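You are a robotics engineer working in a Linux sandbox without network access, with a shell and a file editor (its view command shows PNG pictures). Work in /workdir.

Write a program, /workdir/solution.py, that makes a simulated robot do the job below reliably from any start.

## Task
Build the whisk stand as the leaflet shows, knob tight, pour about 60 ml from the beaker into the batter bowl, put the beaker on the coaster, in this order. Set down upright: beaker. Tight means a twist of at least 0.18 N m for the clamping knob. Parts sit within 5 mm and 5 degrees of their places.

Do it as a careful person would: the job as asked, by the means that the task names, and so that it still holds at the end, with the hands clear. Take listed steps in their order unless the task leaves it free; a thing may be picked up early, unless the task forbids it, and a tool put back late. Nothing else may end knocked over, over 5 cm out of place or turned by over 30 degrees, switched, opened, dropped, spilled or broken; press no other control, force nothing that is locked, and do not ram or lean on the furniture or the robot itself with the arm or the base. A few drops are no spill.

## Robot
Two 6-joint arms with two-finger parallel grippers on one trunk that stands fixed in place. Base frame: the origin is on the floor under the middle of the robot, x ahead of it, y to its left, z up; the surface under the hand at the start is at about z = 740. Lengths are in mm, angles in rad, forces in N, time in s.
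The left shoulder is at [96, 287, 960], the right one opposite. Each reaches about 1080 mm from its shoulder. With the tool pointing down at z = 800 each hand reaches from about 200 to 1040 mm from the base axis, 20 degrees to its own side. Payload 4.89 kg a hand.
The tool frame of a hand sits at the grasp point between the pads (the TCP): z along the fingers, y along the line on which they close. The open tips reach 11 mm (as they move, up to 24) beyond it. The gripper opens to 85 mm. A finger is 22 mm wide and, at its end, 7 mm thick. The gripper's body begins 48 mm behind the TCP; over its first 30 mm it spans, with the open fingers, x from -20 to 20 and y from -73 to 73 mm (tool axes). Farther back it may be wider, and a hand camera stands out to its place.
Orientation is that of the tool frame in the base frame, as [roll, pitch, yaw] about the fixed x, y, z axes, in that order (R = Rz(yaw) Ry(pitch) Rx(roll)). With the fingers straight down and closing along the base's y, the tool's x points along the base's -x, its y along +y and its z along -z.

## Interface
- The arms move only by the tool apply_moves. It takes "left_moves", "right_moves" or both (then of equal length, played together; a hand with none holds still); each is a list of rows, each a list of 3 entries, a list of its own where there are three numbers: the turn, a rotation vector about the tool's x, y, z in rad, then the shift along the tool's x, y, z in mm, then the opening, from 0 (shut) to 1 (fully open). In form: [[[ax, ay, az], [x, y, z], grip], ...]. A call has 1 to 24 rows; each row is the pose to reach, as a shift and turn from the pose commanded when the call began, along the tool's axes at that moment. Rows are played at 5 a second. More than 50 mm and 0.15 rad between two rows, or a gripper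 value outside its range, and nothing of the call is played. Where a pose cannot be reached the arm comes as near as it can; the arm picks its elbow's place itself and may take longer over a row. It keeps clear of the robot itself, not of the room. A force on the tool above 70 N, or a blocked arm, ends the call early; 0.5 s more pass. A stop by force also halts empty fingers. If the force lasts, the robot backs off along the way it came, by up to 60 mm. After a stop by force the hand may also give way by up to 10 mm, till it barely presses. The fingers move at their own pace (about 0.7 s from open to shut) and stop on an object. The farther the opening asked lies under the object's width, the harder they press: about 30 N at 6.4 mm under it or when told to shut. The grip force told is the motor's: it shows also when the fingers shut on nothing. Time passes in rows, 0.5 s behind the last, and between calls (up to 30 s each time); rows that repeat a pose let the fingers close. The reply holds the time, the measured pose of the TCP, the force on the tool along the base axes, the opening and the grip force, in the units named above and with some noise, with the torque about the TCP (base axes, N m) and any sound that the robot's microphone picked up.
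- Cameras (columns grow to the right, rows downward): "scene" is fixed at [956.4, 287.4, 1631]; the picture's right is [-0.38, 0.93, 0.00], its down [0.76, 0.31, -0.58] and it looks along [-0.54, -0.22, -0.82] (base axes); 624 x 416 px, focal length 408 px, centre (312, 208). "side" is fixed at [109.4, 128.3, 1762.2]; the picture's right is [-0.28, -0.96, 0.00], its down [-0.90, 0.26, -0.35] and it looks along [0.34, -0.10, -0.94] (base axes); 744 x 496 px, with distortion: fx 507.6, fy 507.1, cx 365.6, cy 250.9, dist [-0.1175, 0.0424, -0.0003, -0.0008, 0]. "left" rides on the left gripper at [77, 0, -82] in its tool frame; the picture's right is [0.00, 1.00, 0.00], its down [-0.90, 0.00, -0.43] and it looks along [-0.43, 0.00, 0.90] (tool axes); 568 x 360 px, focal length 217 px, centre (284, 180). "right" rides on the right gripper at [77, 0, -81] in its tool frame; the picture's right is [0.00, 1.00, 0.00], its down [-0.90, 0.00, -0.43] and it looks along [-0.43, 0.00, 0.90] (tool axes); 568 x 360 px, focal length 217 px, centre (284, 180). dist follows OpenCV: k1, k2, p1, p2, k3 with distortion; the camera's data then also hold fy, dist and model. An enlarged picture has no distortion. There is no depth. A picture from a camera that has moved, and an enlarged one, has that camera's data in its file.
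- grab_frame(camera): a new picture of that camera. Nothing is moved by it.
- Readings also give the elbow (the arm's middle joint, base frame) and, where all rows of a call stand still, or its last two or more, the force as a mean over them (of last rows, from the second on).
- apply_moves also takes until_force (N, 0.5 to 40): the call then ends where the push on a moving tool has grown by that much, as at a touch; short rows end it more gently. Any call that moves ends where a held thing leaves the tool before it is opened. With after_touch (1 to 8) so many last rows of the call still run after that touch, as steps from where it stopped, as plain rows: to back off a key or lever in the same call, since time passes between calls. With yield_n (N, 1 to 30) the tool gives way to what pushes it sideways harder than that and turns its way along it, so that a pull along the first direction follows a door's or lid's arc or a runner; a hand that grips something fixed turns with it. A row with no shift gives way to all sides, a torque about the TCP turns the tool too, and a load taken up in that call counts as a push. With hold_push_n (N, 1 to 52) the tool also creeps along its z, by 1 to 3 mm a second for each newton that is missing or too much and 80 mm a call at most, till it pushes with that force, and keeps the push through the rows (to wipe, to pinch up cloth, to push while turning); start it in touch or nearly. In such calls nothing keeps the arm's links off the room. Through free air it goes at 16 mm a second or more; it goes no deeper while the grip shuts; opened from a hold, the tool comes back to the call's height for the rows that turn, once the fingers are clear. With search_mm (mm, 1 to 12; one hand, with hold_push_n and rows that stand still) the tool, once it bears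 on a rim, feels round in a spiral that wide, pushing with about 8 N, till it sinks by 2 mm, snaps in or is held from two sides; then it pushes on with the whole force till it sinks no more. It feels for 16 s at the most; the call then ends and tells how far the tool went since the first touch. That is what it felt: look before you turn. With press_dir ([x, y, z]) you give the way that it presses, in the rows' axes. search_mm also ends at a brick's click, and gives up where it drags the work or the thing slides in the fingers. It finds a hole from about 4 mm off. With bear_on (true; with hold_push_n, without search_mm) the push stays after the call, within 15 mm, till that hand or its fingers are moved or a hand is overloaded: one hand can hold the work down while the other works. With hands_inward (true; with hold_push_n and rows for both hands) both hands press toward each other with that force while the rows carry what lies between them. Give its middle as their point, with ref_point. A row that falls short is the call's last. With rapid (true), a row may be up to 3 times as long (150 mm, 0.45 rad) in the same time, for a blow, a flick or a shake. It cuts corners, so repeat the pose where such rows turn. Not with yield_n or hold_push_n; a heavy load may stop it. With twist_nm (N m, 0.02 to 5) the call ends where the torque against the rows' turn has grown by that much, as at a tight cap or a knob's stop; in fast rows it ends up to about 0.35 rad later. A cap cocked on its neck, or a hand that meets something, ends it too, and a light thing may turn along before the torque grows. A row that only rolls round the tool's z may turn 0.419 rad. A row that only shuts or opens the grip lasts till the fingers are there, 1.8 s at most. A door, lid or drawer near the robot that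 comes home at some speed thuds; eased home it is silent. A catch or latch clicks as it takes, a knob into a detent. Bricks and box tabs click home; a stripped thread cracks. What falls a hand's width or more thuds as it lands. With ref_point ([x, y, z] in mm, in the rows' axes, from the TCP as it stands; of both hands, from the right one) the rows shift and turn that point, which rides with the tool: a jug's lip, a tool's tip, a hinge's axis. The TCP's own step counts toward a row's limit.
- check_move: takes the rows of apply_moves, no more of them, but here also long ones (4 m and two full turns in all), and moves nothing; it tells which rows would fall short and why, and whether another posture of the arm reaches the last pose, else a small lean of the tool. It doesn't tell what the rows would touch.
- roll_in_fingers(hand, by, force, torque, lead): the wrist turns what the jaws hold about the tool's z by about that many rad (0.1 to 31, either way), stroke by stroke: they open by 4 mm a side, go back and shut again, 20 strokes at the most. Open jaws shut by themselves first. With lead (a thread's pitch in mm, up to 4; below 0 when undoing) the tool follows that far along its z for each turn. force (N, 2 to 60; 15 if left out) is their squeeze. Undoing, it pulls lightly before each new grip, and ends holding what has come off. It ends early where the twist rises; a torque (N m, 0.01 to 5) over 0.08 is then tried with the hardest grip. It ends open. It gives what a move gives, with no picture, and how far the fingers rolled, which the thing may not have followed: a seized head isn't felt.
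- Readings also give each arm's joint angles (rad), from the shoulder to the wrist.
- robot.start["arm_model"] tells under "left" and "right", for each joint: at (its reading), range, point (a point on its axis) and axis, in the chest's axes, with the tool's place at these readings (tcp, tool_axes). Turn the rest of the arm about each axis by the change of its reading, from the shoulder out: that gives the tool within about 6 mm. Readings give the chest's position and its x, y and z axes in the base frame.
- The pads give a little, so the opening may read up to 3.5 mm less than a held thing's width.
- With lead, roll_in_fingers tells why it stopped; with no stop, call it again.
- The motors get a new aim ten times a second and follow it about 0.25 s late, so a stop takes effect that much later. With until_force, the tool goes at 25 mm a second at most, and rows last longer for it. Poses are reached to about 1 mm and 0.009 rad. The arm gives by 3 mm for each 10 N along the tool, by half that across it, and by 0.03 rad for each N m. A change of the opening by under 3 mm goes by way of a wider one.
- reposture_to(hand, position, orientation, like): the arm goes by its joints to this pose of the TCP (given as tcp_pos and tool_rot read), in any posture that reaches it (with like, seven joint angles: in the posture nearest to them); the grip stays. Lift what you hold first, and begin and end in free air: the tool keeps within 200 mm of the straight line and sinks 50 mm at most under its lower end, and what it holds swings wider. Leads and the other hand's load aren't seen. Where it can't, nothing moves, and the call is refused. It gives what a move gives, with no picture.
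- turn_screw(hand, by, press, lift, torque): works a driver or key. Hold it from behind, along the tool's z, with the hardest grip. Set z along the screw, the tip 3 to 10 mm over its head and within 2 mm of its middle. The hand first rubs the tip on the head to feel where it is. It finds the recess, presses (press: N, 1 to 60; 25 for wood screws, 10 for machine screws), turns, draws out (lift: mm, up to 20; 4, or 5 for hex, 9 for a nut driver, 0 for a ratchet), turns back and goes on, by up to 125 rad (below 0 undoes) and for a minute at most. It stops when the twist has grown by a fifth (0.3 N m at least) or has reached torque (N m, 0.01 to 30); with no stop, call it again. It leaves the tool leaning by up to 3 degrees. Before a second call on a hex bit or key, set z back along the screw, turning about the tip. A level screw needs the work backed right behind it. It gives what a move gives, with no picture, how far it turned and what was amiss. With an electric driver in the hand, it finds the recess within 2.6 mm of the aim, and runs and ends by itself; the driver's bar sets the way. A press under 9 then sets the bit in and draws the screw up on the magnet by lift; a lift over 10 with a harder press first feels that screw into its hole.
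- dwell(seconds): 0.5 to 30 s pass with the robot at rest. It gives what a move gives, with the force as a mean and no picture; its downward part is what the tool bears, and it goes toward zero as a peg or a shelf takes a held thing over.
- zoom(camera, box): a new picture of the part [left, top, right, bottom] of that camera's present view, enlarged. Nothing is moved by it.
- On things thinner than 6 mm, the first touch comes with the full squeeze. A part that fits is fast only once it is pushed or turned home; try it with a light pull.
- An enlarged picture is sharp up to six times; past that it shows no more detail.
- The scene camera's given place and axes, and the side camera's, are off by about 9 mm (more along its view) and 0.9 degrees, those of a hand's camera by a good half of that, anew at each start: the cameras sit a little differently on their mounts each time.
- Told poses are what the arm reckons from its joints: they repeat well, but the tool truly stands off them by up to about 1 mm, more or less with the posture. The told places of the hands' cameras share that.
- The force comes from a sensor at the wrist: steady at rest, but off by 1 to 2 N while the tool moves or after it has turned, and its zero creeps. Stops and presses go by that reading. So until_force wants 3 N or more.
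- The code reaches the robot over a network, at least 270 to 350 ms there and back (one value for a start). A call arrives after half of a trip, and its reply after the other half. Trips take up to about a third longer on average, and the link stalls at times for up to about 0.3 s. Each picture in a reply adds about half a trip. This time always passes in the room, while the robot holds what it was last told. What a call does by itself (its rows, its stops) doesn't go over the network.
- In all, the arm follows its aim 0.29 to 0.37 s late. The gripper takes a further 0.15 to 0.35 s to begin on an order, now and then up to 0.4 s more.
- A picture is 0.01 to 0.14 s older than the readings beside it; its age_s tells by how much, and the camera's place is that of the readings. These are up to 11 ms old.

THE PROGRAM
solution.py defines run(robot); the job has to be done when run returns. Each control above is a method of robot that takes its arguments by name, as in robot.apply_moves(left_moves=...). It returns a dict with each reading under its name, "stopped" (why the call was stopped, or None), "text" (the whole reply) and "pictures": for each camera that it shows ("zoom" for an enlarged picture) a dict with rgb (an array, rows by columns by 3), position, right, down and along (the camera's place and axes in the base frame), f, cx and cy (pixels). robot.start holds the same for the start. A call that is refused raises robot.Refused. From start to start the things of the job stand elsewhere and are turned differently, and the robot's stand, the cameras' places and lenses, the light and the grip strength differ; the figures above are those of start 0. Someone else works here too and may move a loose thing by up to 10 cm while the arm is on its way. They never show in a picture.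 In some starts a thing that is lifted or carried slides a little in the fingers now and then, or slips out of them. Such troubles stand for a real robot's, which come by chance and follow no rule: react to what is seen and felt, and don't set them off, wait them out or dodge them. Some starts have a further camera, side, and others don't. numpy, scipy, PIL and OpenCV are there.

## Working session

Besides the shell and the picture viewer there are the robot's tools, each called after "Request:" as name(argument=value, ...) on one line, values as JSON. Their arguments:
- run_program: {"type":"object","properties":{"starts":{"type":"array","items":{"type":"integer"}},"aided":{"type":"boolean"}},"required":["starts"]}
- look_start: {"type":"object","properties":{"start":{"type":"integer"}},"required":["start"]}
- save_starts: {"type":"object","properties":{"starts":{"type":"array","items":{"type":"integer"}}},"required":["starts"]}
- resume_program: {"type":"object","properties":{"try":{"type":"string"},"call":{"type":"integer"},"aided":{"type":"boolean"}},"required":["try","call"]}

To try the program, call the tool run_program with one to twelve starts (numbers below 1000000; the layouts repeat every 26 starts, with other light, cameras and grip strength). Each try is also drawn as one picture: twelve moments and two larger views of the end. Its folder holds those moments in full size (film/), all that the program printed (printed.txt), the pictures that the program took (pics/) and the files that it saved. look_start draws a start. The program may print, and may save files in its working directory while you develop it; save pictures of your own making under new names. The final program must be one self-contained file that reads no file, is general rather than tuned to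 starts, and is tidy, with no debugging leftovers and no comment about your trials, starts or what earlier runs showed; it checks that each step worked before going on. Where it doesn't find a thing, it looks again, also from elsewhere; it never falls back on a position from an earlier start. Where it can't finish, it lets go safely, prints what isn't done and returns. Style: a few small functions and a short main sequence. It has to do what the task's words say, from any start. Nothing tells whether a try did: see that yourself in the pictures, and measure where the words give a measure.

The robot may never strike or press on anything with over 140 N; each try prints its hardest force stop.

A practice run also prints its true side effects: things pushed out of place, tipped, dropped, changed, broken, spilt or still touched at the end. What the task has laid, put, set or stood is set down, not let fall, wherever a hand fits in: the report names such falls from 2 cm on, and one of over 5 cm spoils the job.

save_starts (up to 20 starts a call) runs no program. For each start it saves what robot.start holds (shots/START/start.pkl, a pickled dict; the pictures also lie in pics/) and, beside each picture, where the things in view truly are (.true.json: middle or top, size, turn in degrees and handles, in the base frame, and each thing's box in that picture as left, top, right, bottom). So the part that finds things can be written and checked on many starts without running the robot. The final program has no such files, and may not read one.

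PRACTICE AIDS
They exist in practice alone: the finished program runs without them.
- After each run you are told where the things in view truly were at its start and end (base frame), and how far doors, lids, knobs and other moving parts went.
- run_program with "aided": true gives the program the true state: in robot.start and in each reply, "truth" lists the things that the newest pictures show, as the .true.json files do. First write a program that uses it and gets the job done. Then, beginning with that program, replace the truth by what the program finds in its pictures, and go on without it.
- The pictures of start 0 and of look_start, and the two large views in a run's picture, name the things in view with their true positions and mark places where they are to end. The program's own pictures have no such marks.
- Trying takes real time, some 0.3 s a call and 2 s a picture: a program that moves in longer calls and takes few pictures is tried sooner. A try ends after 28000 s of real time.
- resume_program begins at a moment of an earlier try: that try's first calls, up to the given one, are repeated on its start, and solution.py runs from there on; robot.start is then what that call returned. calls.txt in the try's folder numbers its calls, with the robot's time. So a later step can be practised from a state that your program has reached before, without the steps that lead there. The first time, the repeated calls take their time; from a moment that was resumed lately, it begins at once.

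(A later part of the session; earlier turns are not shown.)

```bash
cd /workdir && wc -l src/*.py tools/* && cat src/a_geometry.py src/b_shapes.py
```

```text
   75 src/a_geometry.py
  211 src/b_shapes.py
   33 src/c_body.py
  134 src/d_vision.py
  141 src/e_search.py
  177 src/f_arm.py
   63 src/g_look.py
  130 src/h_grip.py
   53 src/i_build.py
   31 src/j_pour.py
    2 src/z_main.py
   38 tools/cal0.py
   45 tools/dev.py
   32 tools/dims.py
    6 tools/ed.py
   97 tools/hooks.py
    5 tools/mk.sh
   11 tools/mont.py
   15 tools/show.py
   13 tools/tr.py
   11 tools/v.py
 1323 total
"""Builds the whisk stand, pours from the beaker into the bowl and sets the beaker on the coaster.

Things are found by fitting their shapes to the pictures of the hand cameras. Lengths are in mm,
angles in rad, and a pose is a 4 x 4 matrix in the base frame.
"""
import collections
import contextlib
import functools
import itertools

import cv2
import numpy as np
from scipy.spatial.transform import Rotation

UP = np.array([0.0, 0.0, 1.0])
DOWN = np.diag([-1.0, 1.0, -1.0, 1.0])
inv, norm, rad = np.linalg.inv, np.linalg.norm, np.radians


class Trouble(Exception):
    """A step did not work."""


# ---------------------------------------------------------------- poses

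def shift(x=0.0, y=0.0, z=0.0):
    pose = np.eye(4)
    pose[:3, 3] = x, y, z
    return pose


def turn(x=0.0, y=0.0, z=0.0):
    pose = np.eye(4)
    pose[:3, :3] = cv2.Rodrigues(np.array([x, y, z], float))[0]
    return pose


def step(six):
    return shift(*six[:3]) @ turn(*six[3:])


def rotvec(pose):
    return Rotation.from_matrix(pose[:3, :3]).as_rotvec()


def place(pose, points):
    return np.asarray(points) @ pose[:3, :3].T + pose[:3, 3]


def unit(vectors):
    return vectors / (norm(vectors, axis=-1, keepdims=True) + 1e-9)


def angle(a, b):
    return np.arccos(np.clip(unit(a) @ unit(b), -1, 1))


def upright(pose):
    """The same place and heading, without the lean."""
    axis = unit(np.cross(pose[:3, 2], UP)) * angle(pose[:3, 2], UP)
    return shift(*pose[:3, 3]) @ turn(*axis) @ turn(*rotvec(pose))


def around(count):
    return np.arange(count) * 2 * np.pi / count


def between(a, b, mm, radians):
    """Poses on the straight way from a to b, at most so far apart, without a."""
    way = inv(a) @ b
    six = np.r_[way[:3, 3], rotvec(way)]
    count = int(max(norm(six[:3]) / mm, norm(six[3:]) / radians)) + 1
    return [a @ step(six * (k + 1) / count) for k in range(count)]


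# ---------------------------------------------------------------- shapes

PLAIN, YELLOW, WOOD, ORANGE, BROWN, PURPLE, PINK, GREY, DARK = range(-1, 8)

# How far a fit may shift and turn a pose.
SLIDE = (30, 30, 1e-4, 1e-6, 1e-6, 0.3)
FLAT = (30, 30, 5, 1e-6, 1e-6, 0.3)
FREE = (30, 30, 30, 0.2, 0.2, 0.3)
SETTLED = (5, 5, 0.2, 0.002, 0.002, 0.05)
PINCHED = (3, 0.3, 3, 0.005, 0.1, 0.005)
RIM_HELD = (1, 1, 3, 0.05, 0.1, 0.03)


class Solid:
    """An outline of (radius, height) pairs swept round an upright axis at x.

    The sweep follows a circle or, with sides, a polygon, which stretch lengthens along x.
    """
    CELL, BORDER = 0.25, 12

    def __init__(self, outline, colour=PLAIN, sides=0, x=0.0, stretch=0.0, clear=False, drawn=True):
        self.outline = np.array(outline, float)
        self.colour, self.sides, self.x, self.stretch = colour, sides, x, stretch
        self.clear, self.drawn = clear, drawn
        self.low = self.outline.min(0) - self.BORDER
        self.high = self.outline.max(0) + self.BORDER
        self.table = self.distance_table()
        self.wall, self.slope = self.wall_points()
        self.creases = self.crease_points()

    def distance_table(self):
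        outline = np.where(self.outline * [1, np.nan] == 0, -2 * self.BORDER, self.outline)
        inside = np.zeros(((self.high - self.low) / self.CELL + 2).astype(int)[::-1], np.uint8)
        cv2.fillPoly(inside, [np.rint((outline - self.low) / self.CELL).astype(np.int32)], 1)
        outer, inner = (cv2.distanceTransform(part, cv2.DIST_L2, 5) for part in (1 - inside, inside))
        return (outer - np.maximum(inner - 1, 0)).T * self.CELL

    def wall_points(self):
        points, slopes = [], []
        for a, b in itertools.pairwise(self.outline):
            count = int(abs(b[1] - a[1]) / 2.1)
            points += [a + (b - a) * (k + 0.5) / count for k in range(count)]
            slopes += [unit(b - a)] * count
        return np.reshape(points, (-1, 2)), np.reshape(slopes, (-1, 2))

    def corners(self, r, z):
        count = self.sides or int(9 * r ** 0.5 + 0.3)
        spokes = np.exp(1j * (around(count) + np.pi / count)) * r
        if self.sides:
            spokes = spokes / np.cos(np.pi / count) + np.sign(spokes.real) * self.stretch
        return np.c_[spokes.real + self.x, spokes.imag, np.full(count, z)]

    def crease_points(self):
        """Rows of point and direction along the solid's own edges."""
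        rows = []
        for r, z in self.outline[self.outline[:, 0] > 0]:
            loop = self.corners(r, z)
            if not self.sides:
                rows += list(np.c_[loop, unit(np.roll(loop, -1, 0) - np.roll(loop, 1, 0))])
            for a, b in zip(loop[:self.sides], np.roll(loop, -1, 0)):
                count = int(2.1 * norm(b - a) ** 0.5)
                rows += [np.r_[a + (b - a) * t, unit(b - a)] for t in np.linspace(0.1, 0.9, count)]
        for point, slope in zip(self.wall, self.slope) if self.sides else ():
            loop = self.corners(*point)
            rows += list(np.c_[loop, unit(self.corners(*point + slope) - loop)])
        return np.array(rows)

    def skin(self, count=150):
        """Points spread over the surface."""
        a, b = self.outline[:-1], self.outline[1:]
        area = np.r_[0, np.cumsum(norm(b - a, axis=1) * (a + b)[:, 0])]
        r, z = (np.interp(np.linspace(0, area[-1], count), area, column) for column in self.outline.T)
        bearing = np.arange(count) * 2.4
        if self.sides:
            half = np.pi / self.sides
            r = r / np.cos((bearing + half) % (2 * half) - half)
        x = r * np.cos(bearing) * (1 + self.stretch / self.outline[:, 0].max())
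        return np.c_[x + self.x, r * np.sin(bearing), z]

    def edges(self, eye):
        """Creases and, where the solid is round, its limbs as seen from the eye."""
        if self.sides:
            return self.creases
        (r, z), (dr, dz) = self.wall.T, self.slope.T
        towards = complex(eye[0] - self.x, eye[1])
        cosine = (r + dr / dz * (eye[2] - z)) / (abs(towards) + 1e-6)
        rows = [self.creases]
        for sign in (-1, 1):
            spoke = np.exp(1j * (np.angle(towards) + sign * np.arccos(np.clip(cosine, -1, 1))))
            limb = np.c_[r * spoke.real + self.x, r * spoke.imag, z, dr * spoke.real, dr * spoke.imag, dz]
            rows.append(limb[abs(cosine) < 0.95])
        return np.vstack(rows)

    def distance(self, points):
        """Signed distance, a little short off the corners."""
        x, y = abs(points[..., 0] - self.x) - self.stretch, abs(points[..., 1])
        if self.sides:
            r = np.maximum(x, x * np.cos(2 * np.pi / self.sides) + y * np.sin(2 * np.pi / self.sides))
        else:
            r = np.sqrt(x * x + y * y)
        near_r = np.clip(r, self.low[0], self.high[0])
        near_z = np.clip(points[..., 2], self.low[1], self.high[1])
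        beyond = np.sqrt((r - near_r) ** 2 + (points[..., 2] - near_z) ** 2)
        return beyond + self.table[((near_r - self.low[0]) / self.CELL + 0.5).astype(int),
                                   ((near_z - self.low[1]) / self.CELL + 0.5).astype(int)]


def rod(r, bottom, top, colour=PLAIN, **more):
    return Solid([(0, bottom), (r, bottom), (r, top), (0, top)], colour, **more)


def block(length, width, bottom, top, colour=PLAIN, **more):
    return rod(width / 2, bottom, top, colour, sides=4, stretch=(length - width) / 2, **more)


class Thing:
    """A rigid thing; its origin is in its underside, and it looks the same after a turn by 1 / fold."""

    def __init__(self, name, solids, fold=0, leans=(0,)):
        self.name, self.solids, self.fold, self.leans = name, solids, fold, leans
        self.pose, self.slack = None, FREE if any(leans) else FLAT
        skins = [solid.skin() for solid in solids]
        self.skin = np.vstack(skins)
        self.colours = np.repeat([solid.colour for solid in solids], [len(skin) for skin in skins])
        self.middle = (self.skin.min(0) + self.skin.max(0)) / 2
        self.radius = norm(self.skin - self.middle, axis=1).max()

    @property
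    def centre(self):
        return place(self.pose, self.middle)

    def distance(self, pose, points, opaque=False):
        local = place(inv(pose), points)
        result = np.full(local.shape[:-1], np.inf)
        for solid in self.solids:
            if not (opaque and solid.clear):
                result = np.minimum(result, solid.distance(local))
        return result

    def others(self):
        return [thing for thing in THINGS if thing is not self and thing.pose is not None]

    def shows(self, pose, points, eye):
        """Which of its points neither this thing nor another one hides from the eye."""
        rays = points + unit(eye - points) * np.geomspace(1.5, 130, 18)[:, None, None]
        middle = place(pose, self.middle)
        shown = self.distance(pose, rays, opaque=True).min(0) > -0.3
        for other in self.others():
            sight = middle + unit(eye - middle) * np.arange(0, 160, 20)[:, None]
            if other is not BOARD and other.distance(other.pose, sight, opaque=True).min() < self.radius:
                shown[shown] = other.distance(other.pose, rays[:, shown], opaque=True).min(0) > -0.5
        return shown

    def edges(self, pose, eye):
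        """Points and directions of the edges that the eye sees."""
        rows = np.vstack([solid.edges(place(inv(pose), eye)) for solid in self.solids if solid.drawn])
        points, directions = place(pose, rows[:, :3]), rows[:, 3:] @ pose[:3, :3].T
        shown = self.shows(pose, points, eye)
        return points[shown], directions[shown]


def spigot(z):
    return Solid([(0, z), (11, z), (11, z + 9.2), (9, z + 12), (0, z + 12)])


TABLE_Z = 740.0
SOCKET_X, SEAT_X, RING_X = 87.0, -38.4, -108.2
ANY_LEAN = (0, 14, 28, 90)

BOARD = Thing("board", [block(740, 320, 0, 8, YELLOW)], fold=2)
LEAFLET = Thing("leaflet", [block(420, 300, 0, 2, GREY)], fold=2, leans=(60,))
REST = Thing("column rest", [block(120, 60, 0, 36, WOOD)], fold=2)
HOLDER = Thing("whisk holder", [
    Solid([(0, 0), (36, 3.6), (26.6, 3.6), (26.6, 130), (22.9, 130), (22.9, 3.6), (0, 3.6)], WOOD, clear=True)])
COASTER = Thing("coaster", [rod(45, 0, 8, BROWN)], leans=(0, 10))
FOOT = Thing("foot", [
    block(234.6, 149.7, 0, 16, GREY),
    Solid([(10.3, 16), (19, 16), (19, 52), (12.3, 52), (10.3, 50), (10.3, 16)], GREY, 4, SOCKET_X),
    Solid([(48, 16), (56, 16), (56, 20), (48, 19)], DARK, x=SEAT_X)], fold=1)
COLUMN = Thing("column", [
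    block(20, 20, 0, 115), block(30, 30, 115, 120, GREY),
    block(14, 14, 120, 138, GREY), rod(3.8, 138, 150)], fold=4, leans=(0, 87))
BOWL = Thing("bowl", [
    Solid([(74, 75.5), (70.8, 75.5)], clear=True),
    Solid([(0, 0), (28, 0), (45, 6), (58, 18), (66, 32), (71, 50), (74, 75), (70.8, 75), (68, 50), (63, 33),
           (55, 20), (43, 9), (27, 4), (0, 4)], clear=True, drawn=False)], leans=(0, 5))
ARM = Thing("holder arm", [
    Solid([(7.3, 0), (17, 0), (17, 20), (8.8, 20), (7.3, 18.5), (7.3, 0)], ORANGE, 4),
    Solid([(21.5, 0), (29, 0), (29, 20), (23, 20), (21.5, 18.5)], ORANGE, x=RING_X),
    block(66, 24, 2, 18, ORANGE, x=-49)], fold=1, leans=(0, 9))
KNOB = Thing("knob", [
    rod(11, 0, 11, DARK),
    Solid([(0, 11), (15.2, 11), (15.2, 22.8), (13.5, 25), (0, 25)], DARK, 6)], fold=6, leans=(0, 5))
WHISK = Thing("whisk", [
    Solid([(0, 0), (10, 3), (16, 10), (18, 18), (15.5, 32), (2.5, 69.5), (0, 69.5)], clear=True, drawn=False),
    rod(6.3, 69.7, 91.7),
    Solid([(0, 91.7), (8.7, 91.7), (20.6, 103.7), (20.6, 122), (25.9, 122), (25.9, 142), (23.9, 144), (0, 144)], DARK),
    spigot(144)], leans=range(0, 106, 12))
MOTOR = Thing("motor", [
    rod(24.2, 0, 35.4, DARK), Solid([(0, 35.4), (24.4, 35.4), (23.7, 66), (0, 66)]),
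    Solid([(0, 66), (23.2, 66), (22.5, 100), (0, 100)], DARK), spigot(100)], leans=(0, 10, 90))
BATTERY = Thing("battery", [
    Solid([(0, 0), (23.1, 0), (23.3, 36), (21, 41.1), (0, 43)], PURPLE)], leans=ANY_LEAN)
BEAKER = Thing("beaker", [
    Solid([(21.1, 0), (24.1, 4), (27.3, 85), (24.9, 85)], clear=True),
    Solid([(0, 0), (24.3, 0), (27.4, 85), (0, 85)], clear=True, drawn=False),
    rod(15, 5, 30, PINK, clear=True, drawn=False)], leans=(0, 9))

THINGS = [BOARD, FOOT, LEAFLET, COASTER, REST, BOWL, BEAKER, BATTERY, ARM, MOTOR, WHISK, KNOB, COLUMN, HOLDER]
```

```bash
cd /workdir && cat src/c_body.py src/d_vision.py src/e_search.py
```

```text
# ---------------------------------------------------------------- the robot's own shape

def tip_z(opening):
    """How far the finger tips reach beyond the TCP."""
    return np.sqrt(57.2 ** 2 - (opening / 2 - 4.9) ** 2) - 32.4


def gripper_blocks(opening):
    """Corners of the parts of the gripper that its own camera sees."""
    y, tip = opening / 2, tip_z(opening)
    pad = [(y - 1, tip + 1.5), (y + 9, tip + 1.5), (y + 15, tip - 8), (y + 15, tip - 40), (y - 1, tip - 40)]
    joint = [(y - 1, tip - 36), (y + 15, tip - 36), (y + 34, tip - 44), (74, -85), (y - 1, tip - 50)]
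    knuckle = [(y - 2, tip - 48), (y + 12, tip - 50), (50, -85), (5, -77)]
    palm = [(0, -46), (17, -46), (45, -85), (0, -85)]
    return [[(x, side * y, z) for y, z in outline for x in (-half, half)]
            for outline, half in ((pad, 12.5), (joint, 16), (knuckle, 21), (palm, 18)) for side in (-1, 1)]


@functools.cache
def gripper_balls(opening):
    """Balls (x, y, z, radius) that fill the gripper."""
    y, tip = opening / 2, tip_z(opening)
    balls = [(x, y + 3.5, tip - back, 3.5) for x in (-7.5, 0, 7.5) for back in (3.5, 11, 18.5, 26, 34)]
    balls += [(x, y + 8, tip - back, 5.5) for x in (-3, 3) for back in (11, 21, 31)]
    balls += [(x, y + out, tip - back, 6.5) for x in (-8, 8) for out, back in ((7, 44), (16, 49), (25, 51))]
    balls += [(x, 13 + t * (y - 6), -77 + t * (tip + 33), 6.5) for x in (-12, 0, 12) for t in (0.3, 0.6)]
    balls += [(0, 63 + t * (y - 38), -78 + t * (tip + 27), 13) for t in (0, 0.35, 0.7)]
    balls += [(0, 8, -62, 14), (0, 25, -84, 21)]
    balls = [(x, side * y, z, r) for x, y, z, r in balls for side in (-1, 1)]
    balls += [(0, 0, z, 42) for z in (-130, -165, -200, -240, -275)]
    return np.array(balls + [(-43, 0, -101, 27), (80, 0, -98, 30), (55, 0, -115, 16)])


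# ---------------------------------------------------------------- pictures

# Least and most log(red / green), log(green / blue) and lightness, from YELLOW to DARK.
COLOUR_RANGES = np.float32([
    (0.00, 0.35, 0.55, 9.00, 0.45, 9.00), (0.06, 0.30, 0.12, 0.58, 0.50, 9.00),
    (0.31, 0.90, 0.26, 0.95, 0.30, 9.00), (0.16, 0.50, 0.00, 0.36, 0.20, 0.78),
    (0.15, 9.00, -9.0, -0.33, 0.10, 9.00), (0.20, 0.70, -0.35, 0.20, 0.55, 9.00),
    (-0.12, 0.13, -0.12, 0.15, 0.45, 9.00), (-0.20, 0.24, -0.33, 0.22, -9.0, 0.62)])


class View:
    """A picture of a hand's camera, whose told place is corrected by that hand's mount."""

    def __init__(self, picture, hand):
        axes = np.column_stack([picture[key] for key in ("right", "down", "along")])
        self.told = shift(*picture["position"]) @ turn(*rotvec(axes))
        self.hand, self.f = hand, picture["f"]
        self.centre = np.array([picture["cx"], picture["cy"]]) - 0.5
        self.rgb = cv2.GaussianBlur(np.asarray(picture["rgb"], np.float32), (0, 0), 0.7)
        self.free = np.zeros(self.rgb.shape[:2], np.uint8)
        self.free[3:-3, 3:-3] = 1
        for corners in gripper_blocks(hand.opening):
            pixels = self.project(place(hand.pose, corners))[0]
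            cv2.fillConvexPoly(self.free, cv2.convexHull(pixels.astype(np.int32)), 0)

    @property
    def pose(self):
        return self.told @ self.hand.mount

    def project(self, points):
        local = place(inv(self.pose), points)
        depth = np.maximum(local[..., 2], 5)
        return local[..., :2] * self.f / depth[..., None] + self.centre, depth

    def colours(self):
        """How well each pixel fits each colour, from 0 to 1."""
        r, g, b = np.moveaxis(np.log(self.rgb + 15), 2, 0)
        light = self.rgb.max(2) / np.percentile(self.rgb[..., 0], 88)
        shades = np.dstack([r - g, g - b, light])[:, :, None]
        inside = np.minimum(shades - COLOUR_RANGES[:, ::2], COLOUR_RANGES[:, 1::2] - shades).min(3)
        return np.clip(0.5 + inside / 0.12, 0, 1)


def sample(image, pixels):
    shape = pixels.shape[:-1] + image.shape[2:]
    if not len(pixels):
        return np.zeros(shape)
    flat = np.asarray(pixels, np.float32).reshape(len(pixels), -1, 2)
    return cv2.remap(image, flat, None, cv2.INTER_LINEAR).reshape(shape)


def match_edges(view, points, directions, reach):
    """Seeks the picture's edge within reach of each edge point.

    Gives the points in view, the way across each edge, the gap along it, the mm per pixel there and
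    how clear the edge is (0 to 1).
    """
    pixels, depth = view.project(points)
    seen = sample(view.free, pixels) > 0
    points, pixels, scale = points[seen], pixels[seen], depth[seen] / view.f
    across = unit(np.cross(directions[seen], points - view.pose[:3, 3]))
    normal = across @ view.pose[:3, :2]
    scale, normal = scale * norm(normal, axis=1), unit(normal)
    stride = np.maximum(reach / scale / 8, 0.6)
    ticks = np.arange(-10, 11)
    lines = pixels[:, None] + (normal * stride[:, None])[:, None] * ticks[:, None]
    aside = (normal[:, ::-1] * [1, -1] * np.maximum(0.7 / scale, 1)[:, None])[:, None]
    a, b, c = (sample(view.rgb, lines + k * aside) for k in (-1, 0, 1))
    line = (a + b + c) / 3
    jump = norm(line[:, 2:] - line[:, :-2], axis=2) / np.minimum(stride, 1.5)[:, None]
    jump *= sample(view.free, lines[:, 1:-1]) > 0
    before, peak, after = jump[:, :-2], jump[:, 1:-1], jump[:, 2:]
    gap = ticks[2:-2] + np.clip(0.5 * (after - before) / np.maximum(2 * peak - before - after, 1e-3), -1, 1)
    gap *= (stride * scale)[:, None]
    strength = np.maximum(peak - norm(a - c, axis=2)[:, 2:-2], 0) / (line[:, 2:-2].mean(2) + 60)
    clear = (peak >= np.maximum(before, after)) * strength ** 2 / (strength ** 2 + 0.07 ** 2)
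    spread = np.maximum(0.6 * reach, scale)[:, None]
    best = np.arange(len(points)), np.argmax(clear * np.exp(-0.5 * (gap / spread) ** 2), axis=1)
    return points, across, gap[best], scale, clear[best]


def edge_rows(thing, pose, view, reach):
    """Each edge point's line of action (6 numbers about the base origin), its gap and its weight."""
    points, across, gap, scale, clear = match_edges(view, *thing.edges(pose, view.pose[:3, 3]), reach)
    return np.c_[across, np.cross(points, across)], gap, np.hypot(0.5 * scale, 0.2 * reach), clear


def in_frame(lines, frame):
    """How a small step in that frame moves each edge point across its edge."""
    across, moment = lines[:, :3], lines[:, 3:] - np.cross(frame[:3, 3], lines[:, :3])
    return np.c_[across @ frame[:3, :3], moment @ frame[:3, :3]]


def solve(rows, gap, noise, clear, slack, so_far):
    """The robust least squares step; slack tells how far each unknown is expected to go in all."""
    change = np.zeros(len(slack))
    for width in (4, 2.5, 1.5, 1.5):
        weight = 0.1 * clear / noise ** 2 / (1 + ((gap - rows @ change) / noise / width) ** 2) ** 2
        change = np.linalg.solve(rows.T * weight @ rows + np.diag(slack ** -2.0),
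                                 rows.T @ (weight * gap) - so_far / slack ** 2)
    return change


def fit(thing, pose, views, slack, reaches, frame=None):
    """Moves the pose until the thing's edges lie on those of the pictures."""
    frame = shift(*place(pose, thing.middle)) if frame is None else frame
    local, so_far = inv(frame) @ pose, np.zeros(6)
    for reach in reaches:
        lines, *rest = map(np.concatenate, zip(*(edge_rows(thing, frame @ local, view, reach) for view in views)))
        change = solve(in_frame(lines, frame), *rest, np.array(slack), so_far)
        frame, so_far = frame @ step(change), so_far + change
    return frame @ local


def calibrate(hands, things, views, reaches):
    """Fits the cameras' mounts together with the poses of things that lie flat."""
    unknowns = [*hands, *things]
    slack = np.ravel([(6, 6, 6, 0.01, 0.01, 0.01)] * len(hands) + [SLIDE if t is BOARD else FLAT for t in things])
    for reach in reaches:
        found = []
        for thing, view in itertools.product(things, views):
            lines, *rest = edge_rows(thing, thing.pose, view, reach)
            rows = np.zeros((len(lines), len(unknowns), 6))
            rows[:, unknowns.index(thing)] = in_frame(lines, thing.pose)
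            rows[:, unknowns.index(view.hand)] = -in_frame(lines, view.pose)
            found.append((rows.reshape(len(lines), len(slack)), *rest))
        change = solve(*map(np.concatenate, zip(*found)), slack, 0 * slack).reshape(-1, 6)
        for hand, six in zip(hands, change):
            hand.mount = hand.mount @ step(six)
        for thing, six in zip(things, change[len(hands):]):
            thing.pose = thing.pose @ step(six)


# ---------------------------------------------------------------- finding things

class Cues:
    """For each cell of the space over the table, the colours and level edges that the views agree on."""
    CELL, BEARINGS = 4.0, 8

    def __init__(self, views, low=(130, -700, TABLE_Z), high=(1170, 640, TABLE_Z + 190)):
        self.low = np.array(low, float)
        xs, ys, zs = (np.arange(a, b, self.CELL) for a, b in zip(low, high))
        self.shape = len(zs), len(ys), len(xs)
        layers = [self.layers(view, (self.low + high) / 2) for view in views]
        self.grid = np.stack([self.level(views, layers, z) for z in zs], axis=1)
        self.grid *= self.over_table()
        self.cells = self.grid.reshape(len(self.grid), -1)

    def over_table(self):
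        top = cv2.morphologyEx(np.uint8(self.grid[YELLOW, 0] + self.grid[WOOD, 0] > 3), cv2.MORPH_OPEN, np.ones((9, 9)))
        return cv2.dilate(cv2.fillConvexPoly(top, cv2.convexHull(cv2.findNonZero(top)), 1), np.ones((15, 15)))

    def strike(self, thing):
        """Takes out the cues that a found thing explains."""
        margin = 30 if thing is LEAFLET else 3
        skin = place(thing.pose, thing.skin) - self.low
        low = np.clip((skin.min(0) - margin - 8) // self.CELL, 0, self.shape[::-1]).astype(int)
        high = np.clip((skin.max(0) + margin + 8) // self.CELL, 0, self.shape[::-1]).astype(int)
        cells = np.indices(high - low).reshape(3, -1).T + low
        x, y, z = cells[thing.distance(thing.pose, self.low + self.CELL * cells) < margin].T
        self.grid[:, z, y, x] = 0

    def layers(self, view, middle):
        blur = 0.3 * self.CELL * view.f / norm(middle - view.pose[:3, 3])
        stack = np.dstack([np.log(view.rgb + 50), view.free, view.colours]).astype(np.float32)
        return [cv2.GaussianBlur(stack[..., k:k + 4], (0, 0), blur) for k in (0, 4, 8)]

    def level(self, views, layers, z):
        plane = np.array([[self.CELL, 0, self.low[0]], [0, self.CELL, self.low[1]], [0, 0, z], [0, 0, 1]])
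        count, total = 0.7, 0
        for view, images in zip(views, layers):
            lens = np.array([[view.f, 0, view.centre[0]], [0, view.f, view.centre[1]], [0, 0, 1]])
            warp = lens @ inv(view.pose)[:3] @ plane
            flat = [channel for image in images for channel in cv2.split(cv2.warpPerspective(
                image, warp, self.shape[:0:-1], flags=cv2.WARP_INVERSE_MAP | cv2.INTER_LINEAR))]
            seen = cv2.erode(np.float32(flat[3] > 0.99), None)
            dx, dy = (np.array([cv2.Sobel(c, -1, k, 1 - k) for c in flat[:3]]) for k in (1, 0))
            xx, yy, xy = (dx * dx).sum(0), (dy * dy).sum(0), (dx * dy).sum(0)
            energy = xx + yy + 0.15
            total = total + seen * np.array([(yy - xx) / energy, -2 * xy / energy, *flat[4:]])
            count = count + seen
        edges = [total[0] * np.cos(double) + total[1] * np.sin(double) for double in around(self.BEARINGS)]
        return np.rint(np.clip(np.array([*total[2:], *edges]) / count, 0, 1) * 7).astype(np.uint8)

    def best_places(self, thing, attitude, rise):
        """The best scores and poses of the thing in that attitude, with its lowest point up to rise."""
        corner = place(attitude, thing.skin).min(0)
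        pose, eye = shift(*-corner) @ attitude, UP * 1e5
        points, directions = thing.edges(pose, eye)
        bearing = np.rint(np.arctan2(directions[:, 1], directions[:, 0]) / np.pi * self.BEARINGS) % self.BEARINGS
        edges = np.c_[points / self.CELL, bearing + len(COLOUR_RANGES)][abs(directions[:, 2]) < 0.9]
        skin = place(pose, thing.skin)
        skin = np.c_[skin / self.CELL, thing.colours][thing.shows(pose, skin, eye) & (thing.colours != PLAIN)]
        groups = [[edges[::2], edges[1::2]], [skin[skin[:, 3] == colour] for colour in set(skin[:, 3])]]
        size = (int(rise / self.CELL) + 1) * self.shape[1] * self.shape[2]
        edge, colour = (sum(self.votes(group, size) // len(kind) for group in kind) for kind in groups)
        score = np.multiply(edge, np.uint8(colour // 2 + 15), dtype=np.uint16).reshape(-1, *self.shape[1:])
        for _ in range(4):
            z, y, x = np.unravel_index(score.argmax(), score.shape)
            yield int(score[z, y, x]), shift(*self.low + self.CELL * np.array([x, y, z])) @ pose
            score[:, max(y - 6, 0):y + 7, max(x - 6, 0):x + 7] = 0

    def votes(self, marks, size):
        """For each shift of the marks (cell and cue), the sum of the cues under 36 of them."""
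        marks = np.rint(marks[marks[:, 2] < self.shape[0]]).astype(int)
        total = np.zeros(size, np.uint8)
        for x, y, z, cue in marks[np.arange(36) * len(marks) // 36] if len(marks) else ():
            cells = self.cells[cue, max((z * self.shape[1] + y) * self.shape[2] + x, 0):][:size]
            total[:len(cells)] += cells
        return total


def attitudes(thing):
    """The ways in which the thing may stand, lean or lie."""
    count = int(2 * np.pi * thing.radius / 10) + 1
    for lean in rad(thing.leans):
        if lean > 1:
            yield from (turn(z=heading) @ turn(x=lean) for heading in around(count))
        elif not thing.fold:
            yield from (turn(z=heading) @ turn(x=lean) for heading in around(int(count * np.sin(lean)) + 1))
        elif lean == 0:
            yield from (turn(z=heading / thing.fold) for heading in around(count // thing.fold + 2))


def likeness(thing, pose, views):
    """How well the views show the thing's edges at that pose, from 0 to 1."""
    scores = [np.zeros(20)]
    for view in views:
        _, _, gap, scale, clear = match_edges(view, *thing.edges(pose, view.pose[:3, 3]), 1.5)
        scores.append(clear * np.exp(-0.5 * gap ** 2 / (0.2 + 0.4 * scale ** 2)))
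    return np.concatenate(scores).mean()


def tint(thing, pose, views):
    """How well the views show the thing's colours at that pose, from 0.3 to 1."""
    skin, scores = place(pose, thing.skin), [np.zeros(3)]
    for view in views:
        pixels = view.project(skin)[0]
        seen = (sample(view.free, pixels) > 0) & thing.shows(pose, skin, view.pose[:3, 3]) & (thing.colours != PLAIN)
        columns, rows = np.rint(pixels[seen]).astype(int).T
        scores.append(view.colours[rows, columns, thing.colours[seen]])
    return min(1, 0.3 + np.concatenate(scores).mean()) if thing.colours.max() > PLAIN else 1


def overlaps(thing, pose):
    skin = place(pose, thing.skin)
    return any(np.mean(other.distance(other.pose, skin) < -3) > 0.12 for other in thing.others())


def guesses(thing, cues):
    """Distinct likely poses, the best first, upright and other ones in turn."""
    rise = 60 if thing in (WHISK, KNOB) else 24 if any(thing.leans) else 8
    hits = [hit for attitude in attitudes(thing) for hit in cues.best_places(thing, attitude, rise)]
    ends = thing.middle + thing.radius * np.array([UP, -UP, (thing.fold == 1, 0, 0)])
    kinds = [], []
    for _, pose in sorted(hits, key=lambda hit: -hit[0]):
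        kind = kinds[int(pose[2, 2] < 0.8)]
        if len(kind) < 10 and all(norm(place(pose, ends) - place(guess, ends), axis=1).max() > 30 for guess in kind):
            kind.append(pose)
    return [pose for pair in itertools.zip_longest(*kinds) for pose in pair if pose is not None]


def search(thing, views, cues):
    """The likeness and the pose of the best match for the thing."""
    best = 0, None
    for tried, guess in enumerate(guesses(thing, cues)):
        pose = fit(thing, guess, views, thing.slack, (7, 5, 3, 2))
        score = 0 if overlaps(thing, pose) else likeness(thing, pose, views) * tint(thing, pose, views)
        if score > best[0]:
            best = score, pose
            thing.rank = tried
        if tried >= 3 and best[0] > 0.45:
            break
    return best
```

```bash
cd /workdir && cat src/f_arm.py src/g_look.py
```

```text
# ---------------------------------------------------------------- arms

class Hand:
    """One arm with its gripper and its camera."""
    UPPER_ARM, FOREARM, ASIDE, WRIST, TOOL = 425, 392, 134, 100, 242

    def __init__(self, robot, name):
        self.robot, self.name, self.side = robot, name, 1 if name == "left" else -1
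        self.base = np.add(robot.start["chest position"], robot.start["arm_model"][name]["point"][0])
        self.other = self.held = self.hold = None
        self.grip, self.mount = 1.0, np.eye(4)
        self.read(robot.start)
        self.wide = View(robot.start["pictures"][name], self)
        self.bracket = inv(self.pose) @ self.wide.told

    def read(self, reply):
        axes = Rotation.from_euler("xyz", reply[self.name + "_tool_rot"]).as_rotvec()
        self.pose = shift(*reply[self.name + "_tcp_pos"]) @ turn(*axes)
        self.opening, self.force = reply[self.name + "_opening"], np.array(reply[self.name + "_wrist_force"])
        self.balls = np.vstack([self.arm(self.pose)[1], gripper_at(self.pose, self.opening)[::-3]])
        return reply

    def play(self, poses, **options):
        """Moves through the poses and gives the last reply."""
        for first in range(0, len(poses), 23):
            ways = [inv(self.pose) @ pose for pose in poses[first:first + 23]]
            rows = [[rotvec(way).tolist(), way[:3, 3].tolist(), self.grip] for way in ways + ways[-1:]]
            reply = self.read(self.robot.apply_moves(**{self.name + "_moves": rows}, **options))
            if reply["stopped"]:
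                break
        return reply

    def go(self, pose, mm=20, **options):
        return self.play(between(self.pose, pose, mm, 0.1), **options)

    def open_to(self, opening):
        self.grip = min(opening / 85, 1.0)
        return self.play([self.pose])

    def look(self, points=None):
        """A new view, enlarged so that it just shows the points."""
        if points is None:
            return View(self.robot.grab_frame(camera=self.name)["pictures"][self.name], self)
        self.wide.told = self.pose @ self.bracket
        size = np.array(self.wide.free.shape[::-1], float)
        pixels = np.clip(self.wide.project(points)[0], 0, size)
        part = size * np.clip(((np.ptp(pixels, axis=0) + 24) / size).max(), 1 / 5, 0.99)
        corner = np.clip((pixels.min(0) + pixels.max(0) - part) / 2, 0, size - part)
        box = np.r_[corner, corner + part].tolist()
        return View(self.robot.zoom(camera=self.name, box=box)["pictures"]["zoom"], self)

    def posture(self, pose):
        """Swing, reach and height of the wrist, and pitch, roll and twist of the tool."""
        x, y, height = place(pose, -self.TOOL * UP) - self.base
        reach = np.sqrt(max(x * x + y * y - self.ASIDE ** 2, 0))
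        swing = np.arctan2(y, x) + self.side * np.arctan2(self.ASIDE, reach)
        axes = turn(z=-swing) @ pose @ DOWN
        return np.array([swing, reach, height, np.arctan2(axes[0, 2], axes[2, 2]),
                         -np.arcsin(np.clip(axes[1, 2], -1, 1)), np.arctan2(axes[1, 0], axes[1, 1])])

    def pose_of(self, posture):
        swing, reach, height, pitch, roll, twist = posture
        wrist = shift(*self.base) @ turn(z=swing) @ shift(reach, -self.side * self.ASIDE, height)
        return wrist @ turn(y=pitch) @ turn(x=roll) @ turn(z=twist) @ DOWN @ shift(z=self.TOOL)

    def arm(self, pose):
        """How far the joints stay from their limits at that pose, and balls that fill the arm."""
        swing, reach, height, pitch, roll, twist = self.posture(pose)
        out, up = reach - self.WRIST * np.cos(pitch), height + self.WRIST * np.sin(pitch)
        a, b = self.UPPER_ARM, self.FOREARM
        bend = np.arccos(np.clip((out * out + up * up - a * a - b * b) / (2 * a * b), -1, 1))
        lean = np.arctan2(out, up) - np.arctan2(b * np.sin(bend), a + b * np.cos(bend))
        slack = min(2.2 - abs(swing), 1.8 - abs(lean), bend - 0.2, 2.8 - bend, (reach - 60) / 300,
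                    2.9 - abs(lean + bend - pitch - 1.8), 1.35 - abs(roll), 3.0 - abs(twist))
        elbow = a * np.sin(lean), a * np.cos(lean)
        balls = [(t * elbow[0], 138, t * elbow[1], 60) for t in (0, 0.25, 0.5, 0.75, 1)]
        balls += [(out + t * (elbow[0] - out), 7, up + t * (elbow[1] - up), 48) for t in (1, 0.8, 0.6, 0.4, 0.2, 0)]
        balls = np.array(balls + [(out, 70, up, 48), (out, self.ASIDE, up, 55), (reach, self.ASIDE, height, 55)])
        balls[:, :3] = place(turn(z=swing), balls[:, :3] * [1, -self.side, 1]) + self.base
        return slack, balls


def gripper_at(pose, opening):
    balls = gripper_balls(int(min(opening, 85)))
    return np.c_[place(pose, balls[:, :3]), balls[:, 3]]


def ball_gap(a, b):
    return (norm(a[:, None, :3] - b[:, :3], axis=2) - a[:, 3:] - b[:, 3]).min()


def gaps(balls, but=()):
    """How far the balls stay from the table, from the robot's trunk and from each thing near them."""
    (x, y, z, r), points = balls.T, balls[:, :3]
    found = [z - TABLE_Z - r, np.minimum(np.maximum(x - 160, z - 810), np.hypot(x, y) - 70) - r]
    for thing in THINGS:
        if thing.pose is not None and thing not in but:
            near = norm(points - thing.centre, axis=1) < thing.radius + r + 40
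            if near.any():
                found.append(thing.distance(thing.pose, points[near]) - r[near])
    return np.array([gap.min() for gap in found])


def strain(hand, pose, opening, but=()):
    """How awkward and cramped a pose is; infinite where it is out of reach or touches something."""
    slack, arm = hand.arm(pose)
    if slack < 0.05:
        return np.inf
    gripper = gripper_at(pose, opening)
    room = np.r_[gaps(np.vstack([arm, gripper]), but), ball_gap(arm[:10], gripper[-14:])]
    if room.min() < 1:
        return np.inf
    return 0.3 / min(slack, 0.8) + np.maximum(4 / room - 0.1, 0).sum() + 1 + pose[2, 2]


def room_at(hand, pose):
    """The least gap round the arm and its load; below 0 where the pose is out of reach."""
    slack, arm = hand.arm(pose)
    if slack < 0:
        return -100
    gripper = gripper_at(pose, max(hand.opening, 85 * hand.grip))
    balls = np.vstack([arm, gripper])
    if hand.held:
        skin = place(pose @ hand.hold, hand.held.skin[::3])
        balls = np.vstack([balls, np.c_[skin, np.zeros(len(skin))]])
    return min(*gaps(balls, [hand.held]), ball_gap(balls[::2], hand.other.balls) - 30, ball_gap(arm[:10], gripper[-14:]) + 20)


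def sweeps(hand, start, end):
    """Ways across: the one that is easiest for the joints or, with the beaker, those that keep it upright."""
    if hand.held is BEAKER:
        way, yaw = (end - start)[:3, 3], rotvec(end @ inv(start))[2]
        for yaw in (yaw, yaw - np.copysign(2 * np.pi, yaw)):
            parts = np.linspace(0, 1, int(max(norm(way) / 14, abs(yaw) / 0.05)) + 2)[1:-1]
            yield [shift(*start[:3, 3] + t * way) @ turn(z=t * yaw) @ turn(*rotvec(start)) for t in parts] + [end]
    else:
        a, b = hand.posture(start), hand.posture(end)
        span = abs(b - a)
        count = int(max(norm([span[0] + span[5], *span[3:5]]) / 0.07,
                        norm([span[0] * max(a[1], b[1]) + hand.TOOL * norm(span[3:5]), *span[1:3]]) / 22)) + 1
        yield [hand.pose_of(posture) for posture in np.linspace(a, b, count + 1)[1:]]


def route(hand, goal):
    """The lowest clear way to the goal: up, across and down."""
    def clear(leg, margin):
        return all(room_at(hand, pose) > margin for pose in leg[::-5] + leg)

    ends = hand.pose, goal
    needs = min(room_at(hand, hand.pose), 8) - 4, np.clip(room_at(hand, goal), 1, 8) - 4
    for margin, height in itertools.product((25, 10), range(780, 1400, 50)):
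        tops = [shift(z=max(height - end[2, 3], 0)) @ end for end in ends]
        up, down = between(hand.pose, tops[0], 22, 1), between(tops[1], goal, 22, 1)
        for across in sweeps(hand, *tops):
            if clear(across, margin) and clear(up, needs[0]) and clear(down, needs[1]):
                stops = [hand.pose] + [pose for leg in (up, across, down) for pose in leg[1::2] + leg[-1:]]
                return [pose for a, b in itertools.pairwise(stops) for pose in between(a, b, 48, 0.145)]
    raise Trouble(f"the {hand.name} arm finds no clear way")


def travel(hand, goal):
    stopped = hand.play(route(hand, goal))["stopped"]
    if stopped or norm((hand.pose - goal)[:3, 3]) > 15:
        raise Trouble(f"the {hand.name} arm fell short ({stopped})")


def lookout(hand, x, y, z, yaw, tilt):
    """The tool's pose with its camera at that place, mirrored for the right hand."""
    return shift(x, hand.side * y, z) @ turn(z=-hand.side * rad(yaw)) @ turn(y=-rad(tilt)) @ DOWN @ shift(-77, 0, 81)


def park(hand):
    home = lookout(hand, 330, 600, 1230, 0, 0)
    if norm((hand.pose - home)[:3, 3]) > 20:
        travel(hand, home)


# ---------------------------------------------------------------- looking

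LOOKOUTS = [(300, 40, 1200, 0, 5), (520, 30, 1190, -90, -15), (720, 200, 1220, -140, 5),
            (680, 330, 1220, 0, -15), (540, 500, 1200, 90, 10), (360, 300, 1200, 20, -20)]
LIKE_ENOUGH = 0.25


def tour(hands, raised=0):
    """Views of the whole table by each hand in turn."""
    views = []
    for hand in hands:
        park(hand.other)
        hand.grip = 1.0
        for spot in LOOKOUTS:
            with contextlib.suppress(Trouble):
                travel(hand, shift(z=raised) @ lookout(hand, *spot))
                views.append(hand.look())
    return views


def find(things, views, *bounds):
    """Seeks the things; those that the views don't show are left without a pose."""
    cues = Cues(views, *bounds)
    for thing in things:
        thing.pose = None
    for thing in sorted(THINGS, key=things.__contains__):
        if thing in things:
            score, pose = search(thing, views, cues)
            thing.pose = pose if score > LIKE_ENOUGH else None
        if thing.pose is not None and thing is not BOARD:
            cues.strike(thing)


def first_calibration(hands, views):
    """Takes for the foot the guess that the cameras' mounts can be fitted to best."""
    trials = []
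    for FOOT.pose in guesses(FOOT, Cues(views, high=(1170, 640, TABLE_Z + 70)))[:5]:
        for hand in hands:
            hand.mount = np.eye(4)
        calibrate(hands, [FOOT], views, (16, 12, 9, 6, 4, 3, 2))
        trials.append((likeness(FOOT, FOOT.pose, views), [hand.mount for hand in hands]))
        if trials[-1][0] > 0.55:
            break
    for hand, hand.mount in zip(hands, max(trials, key=lambda trial: trial[0])[1]):
        pass


def survey(hands):
    views = tour(hands)
    first_calibration(hands, views)
    find(THINGS, views)
    flat = [thing for thing in (BOARD, FOOT, REST) if thing.pose is not None]
    if BOARD in flat:
        BOARD.pose[2, 3] = TABLE_Z + 0.2
    calibrate(hands, flat, views, (4, 3, 2, 2))
    for thing in THINGS:
        if thing.pose is not None and thing not in flat:
            thing.pose = fit(thing, thing.pose, views, thing.slack, (3, 2))
    missing = [thing for thing in THINGS if thing.pose is None]
    if missing:
        find(missing, views + tour(hands[::-1], 80))
```

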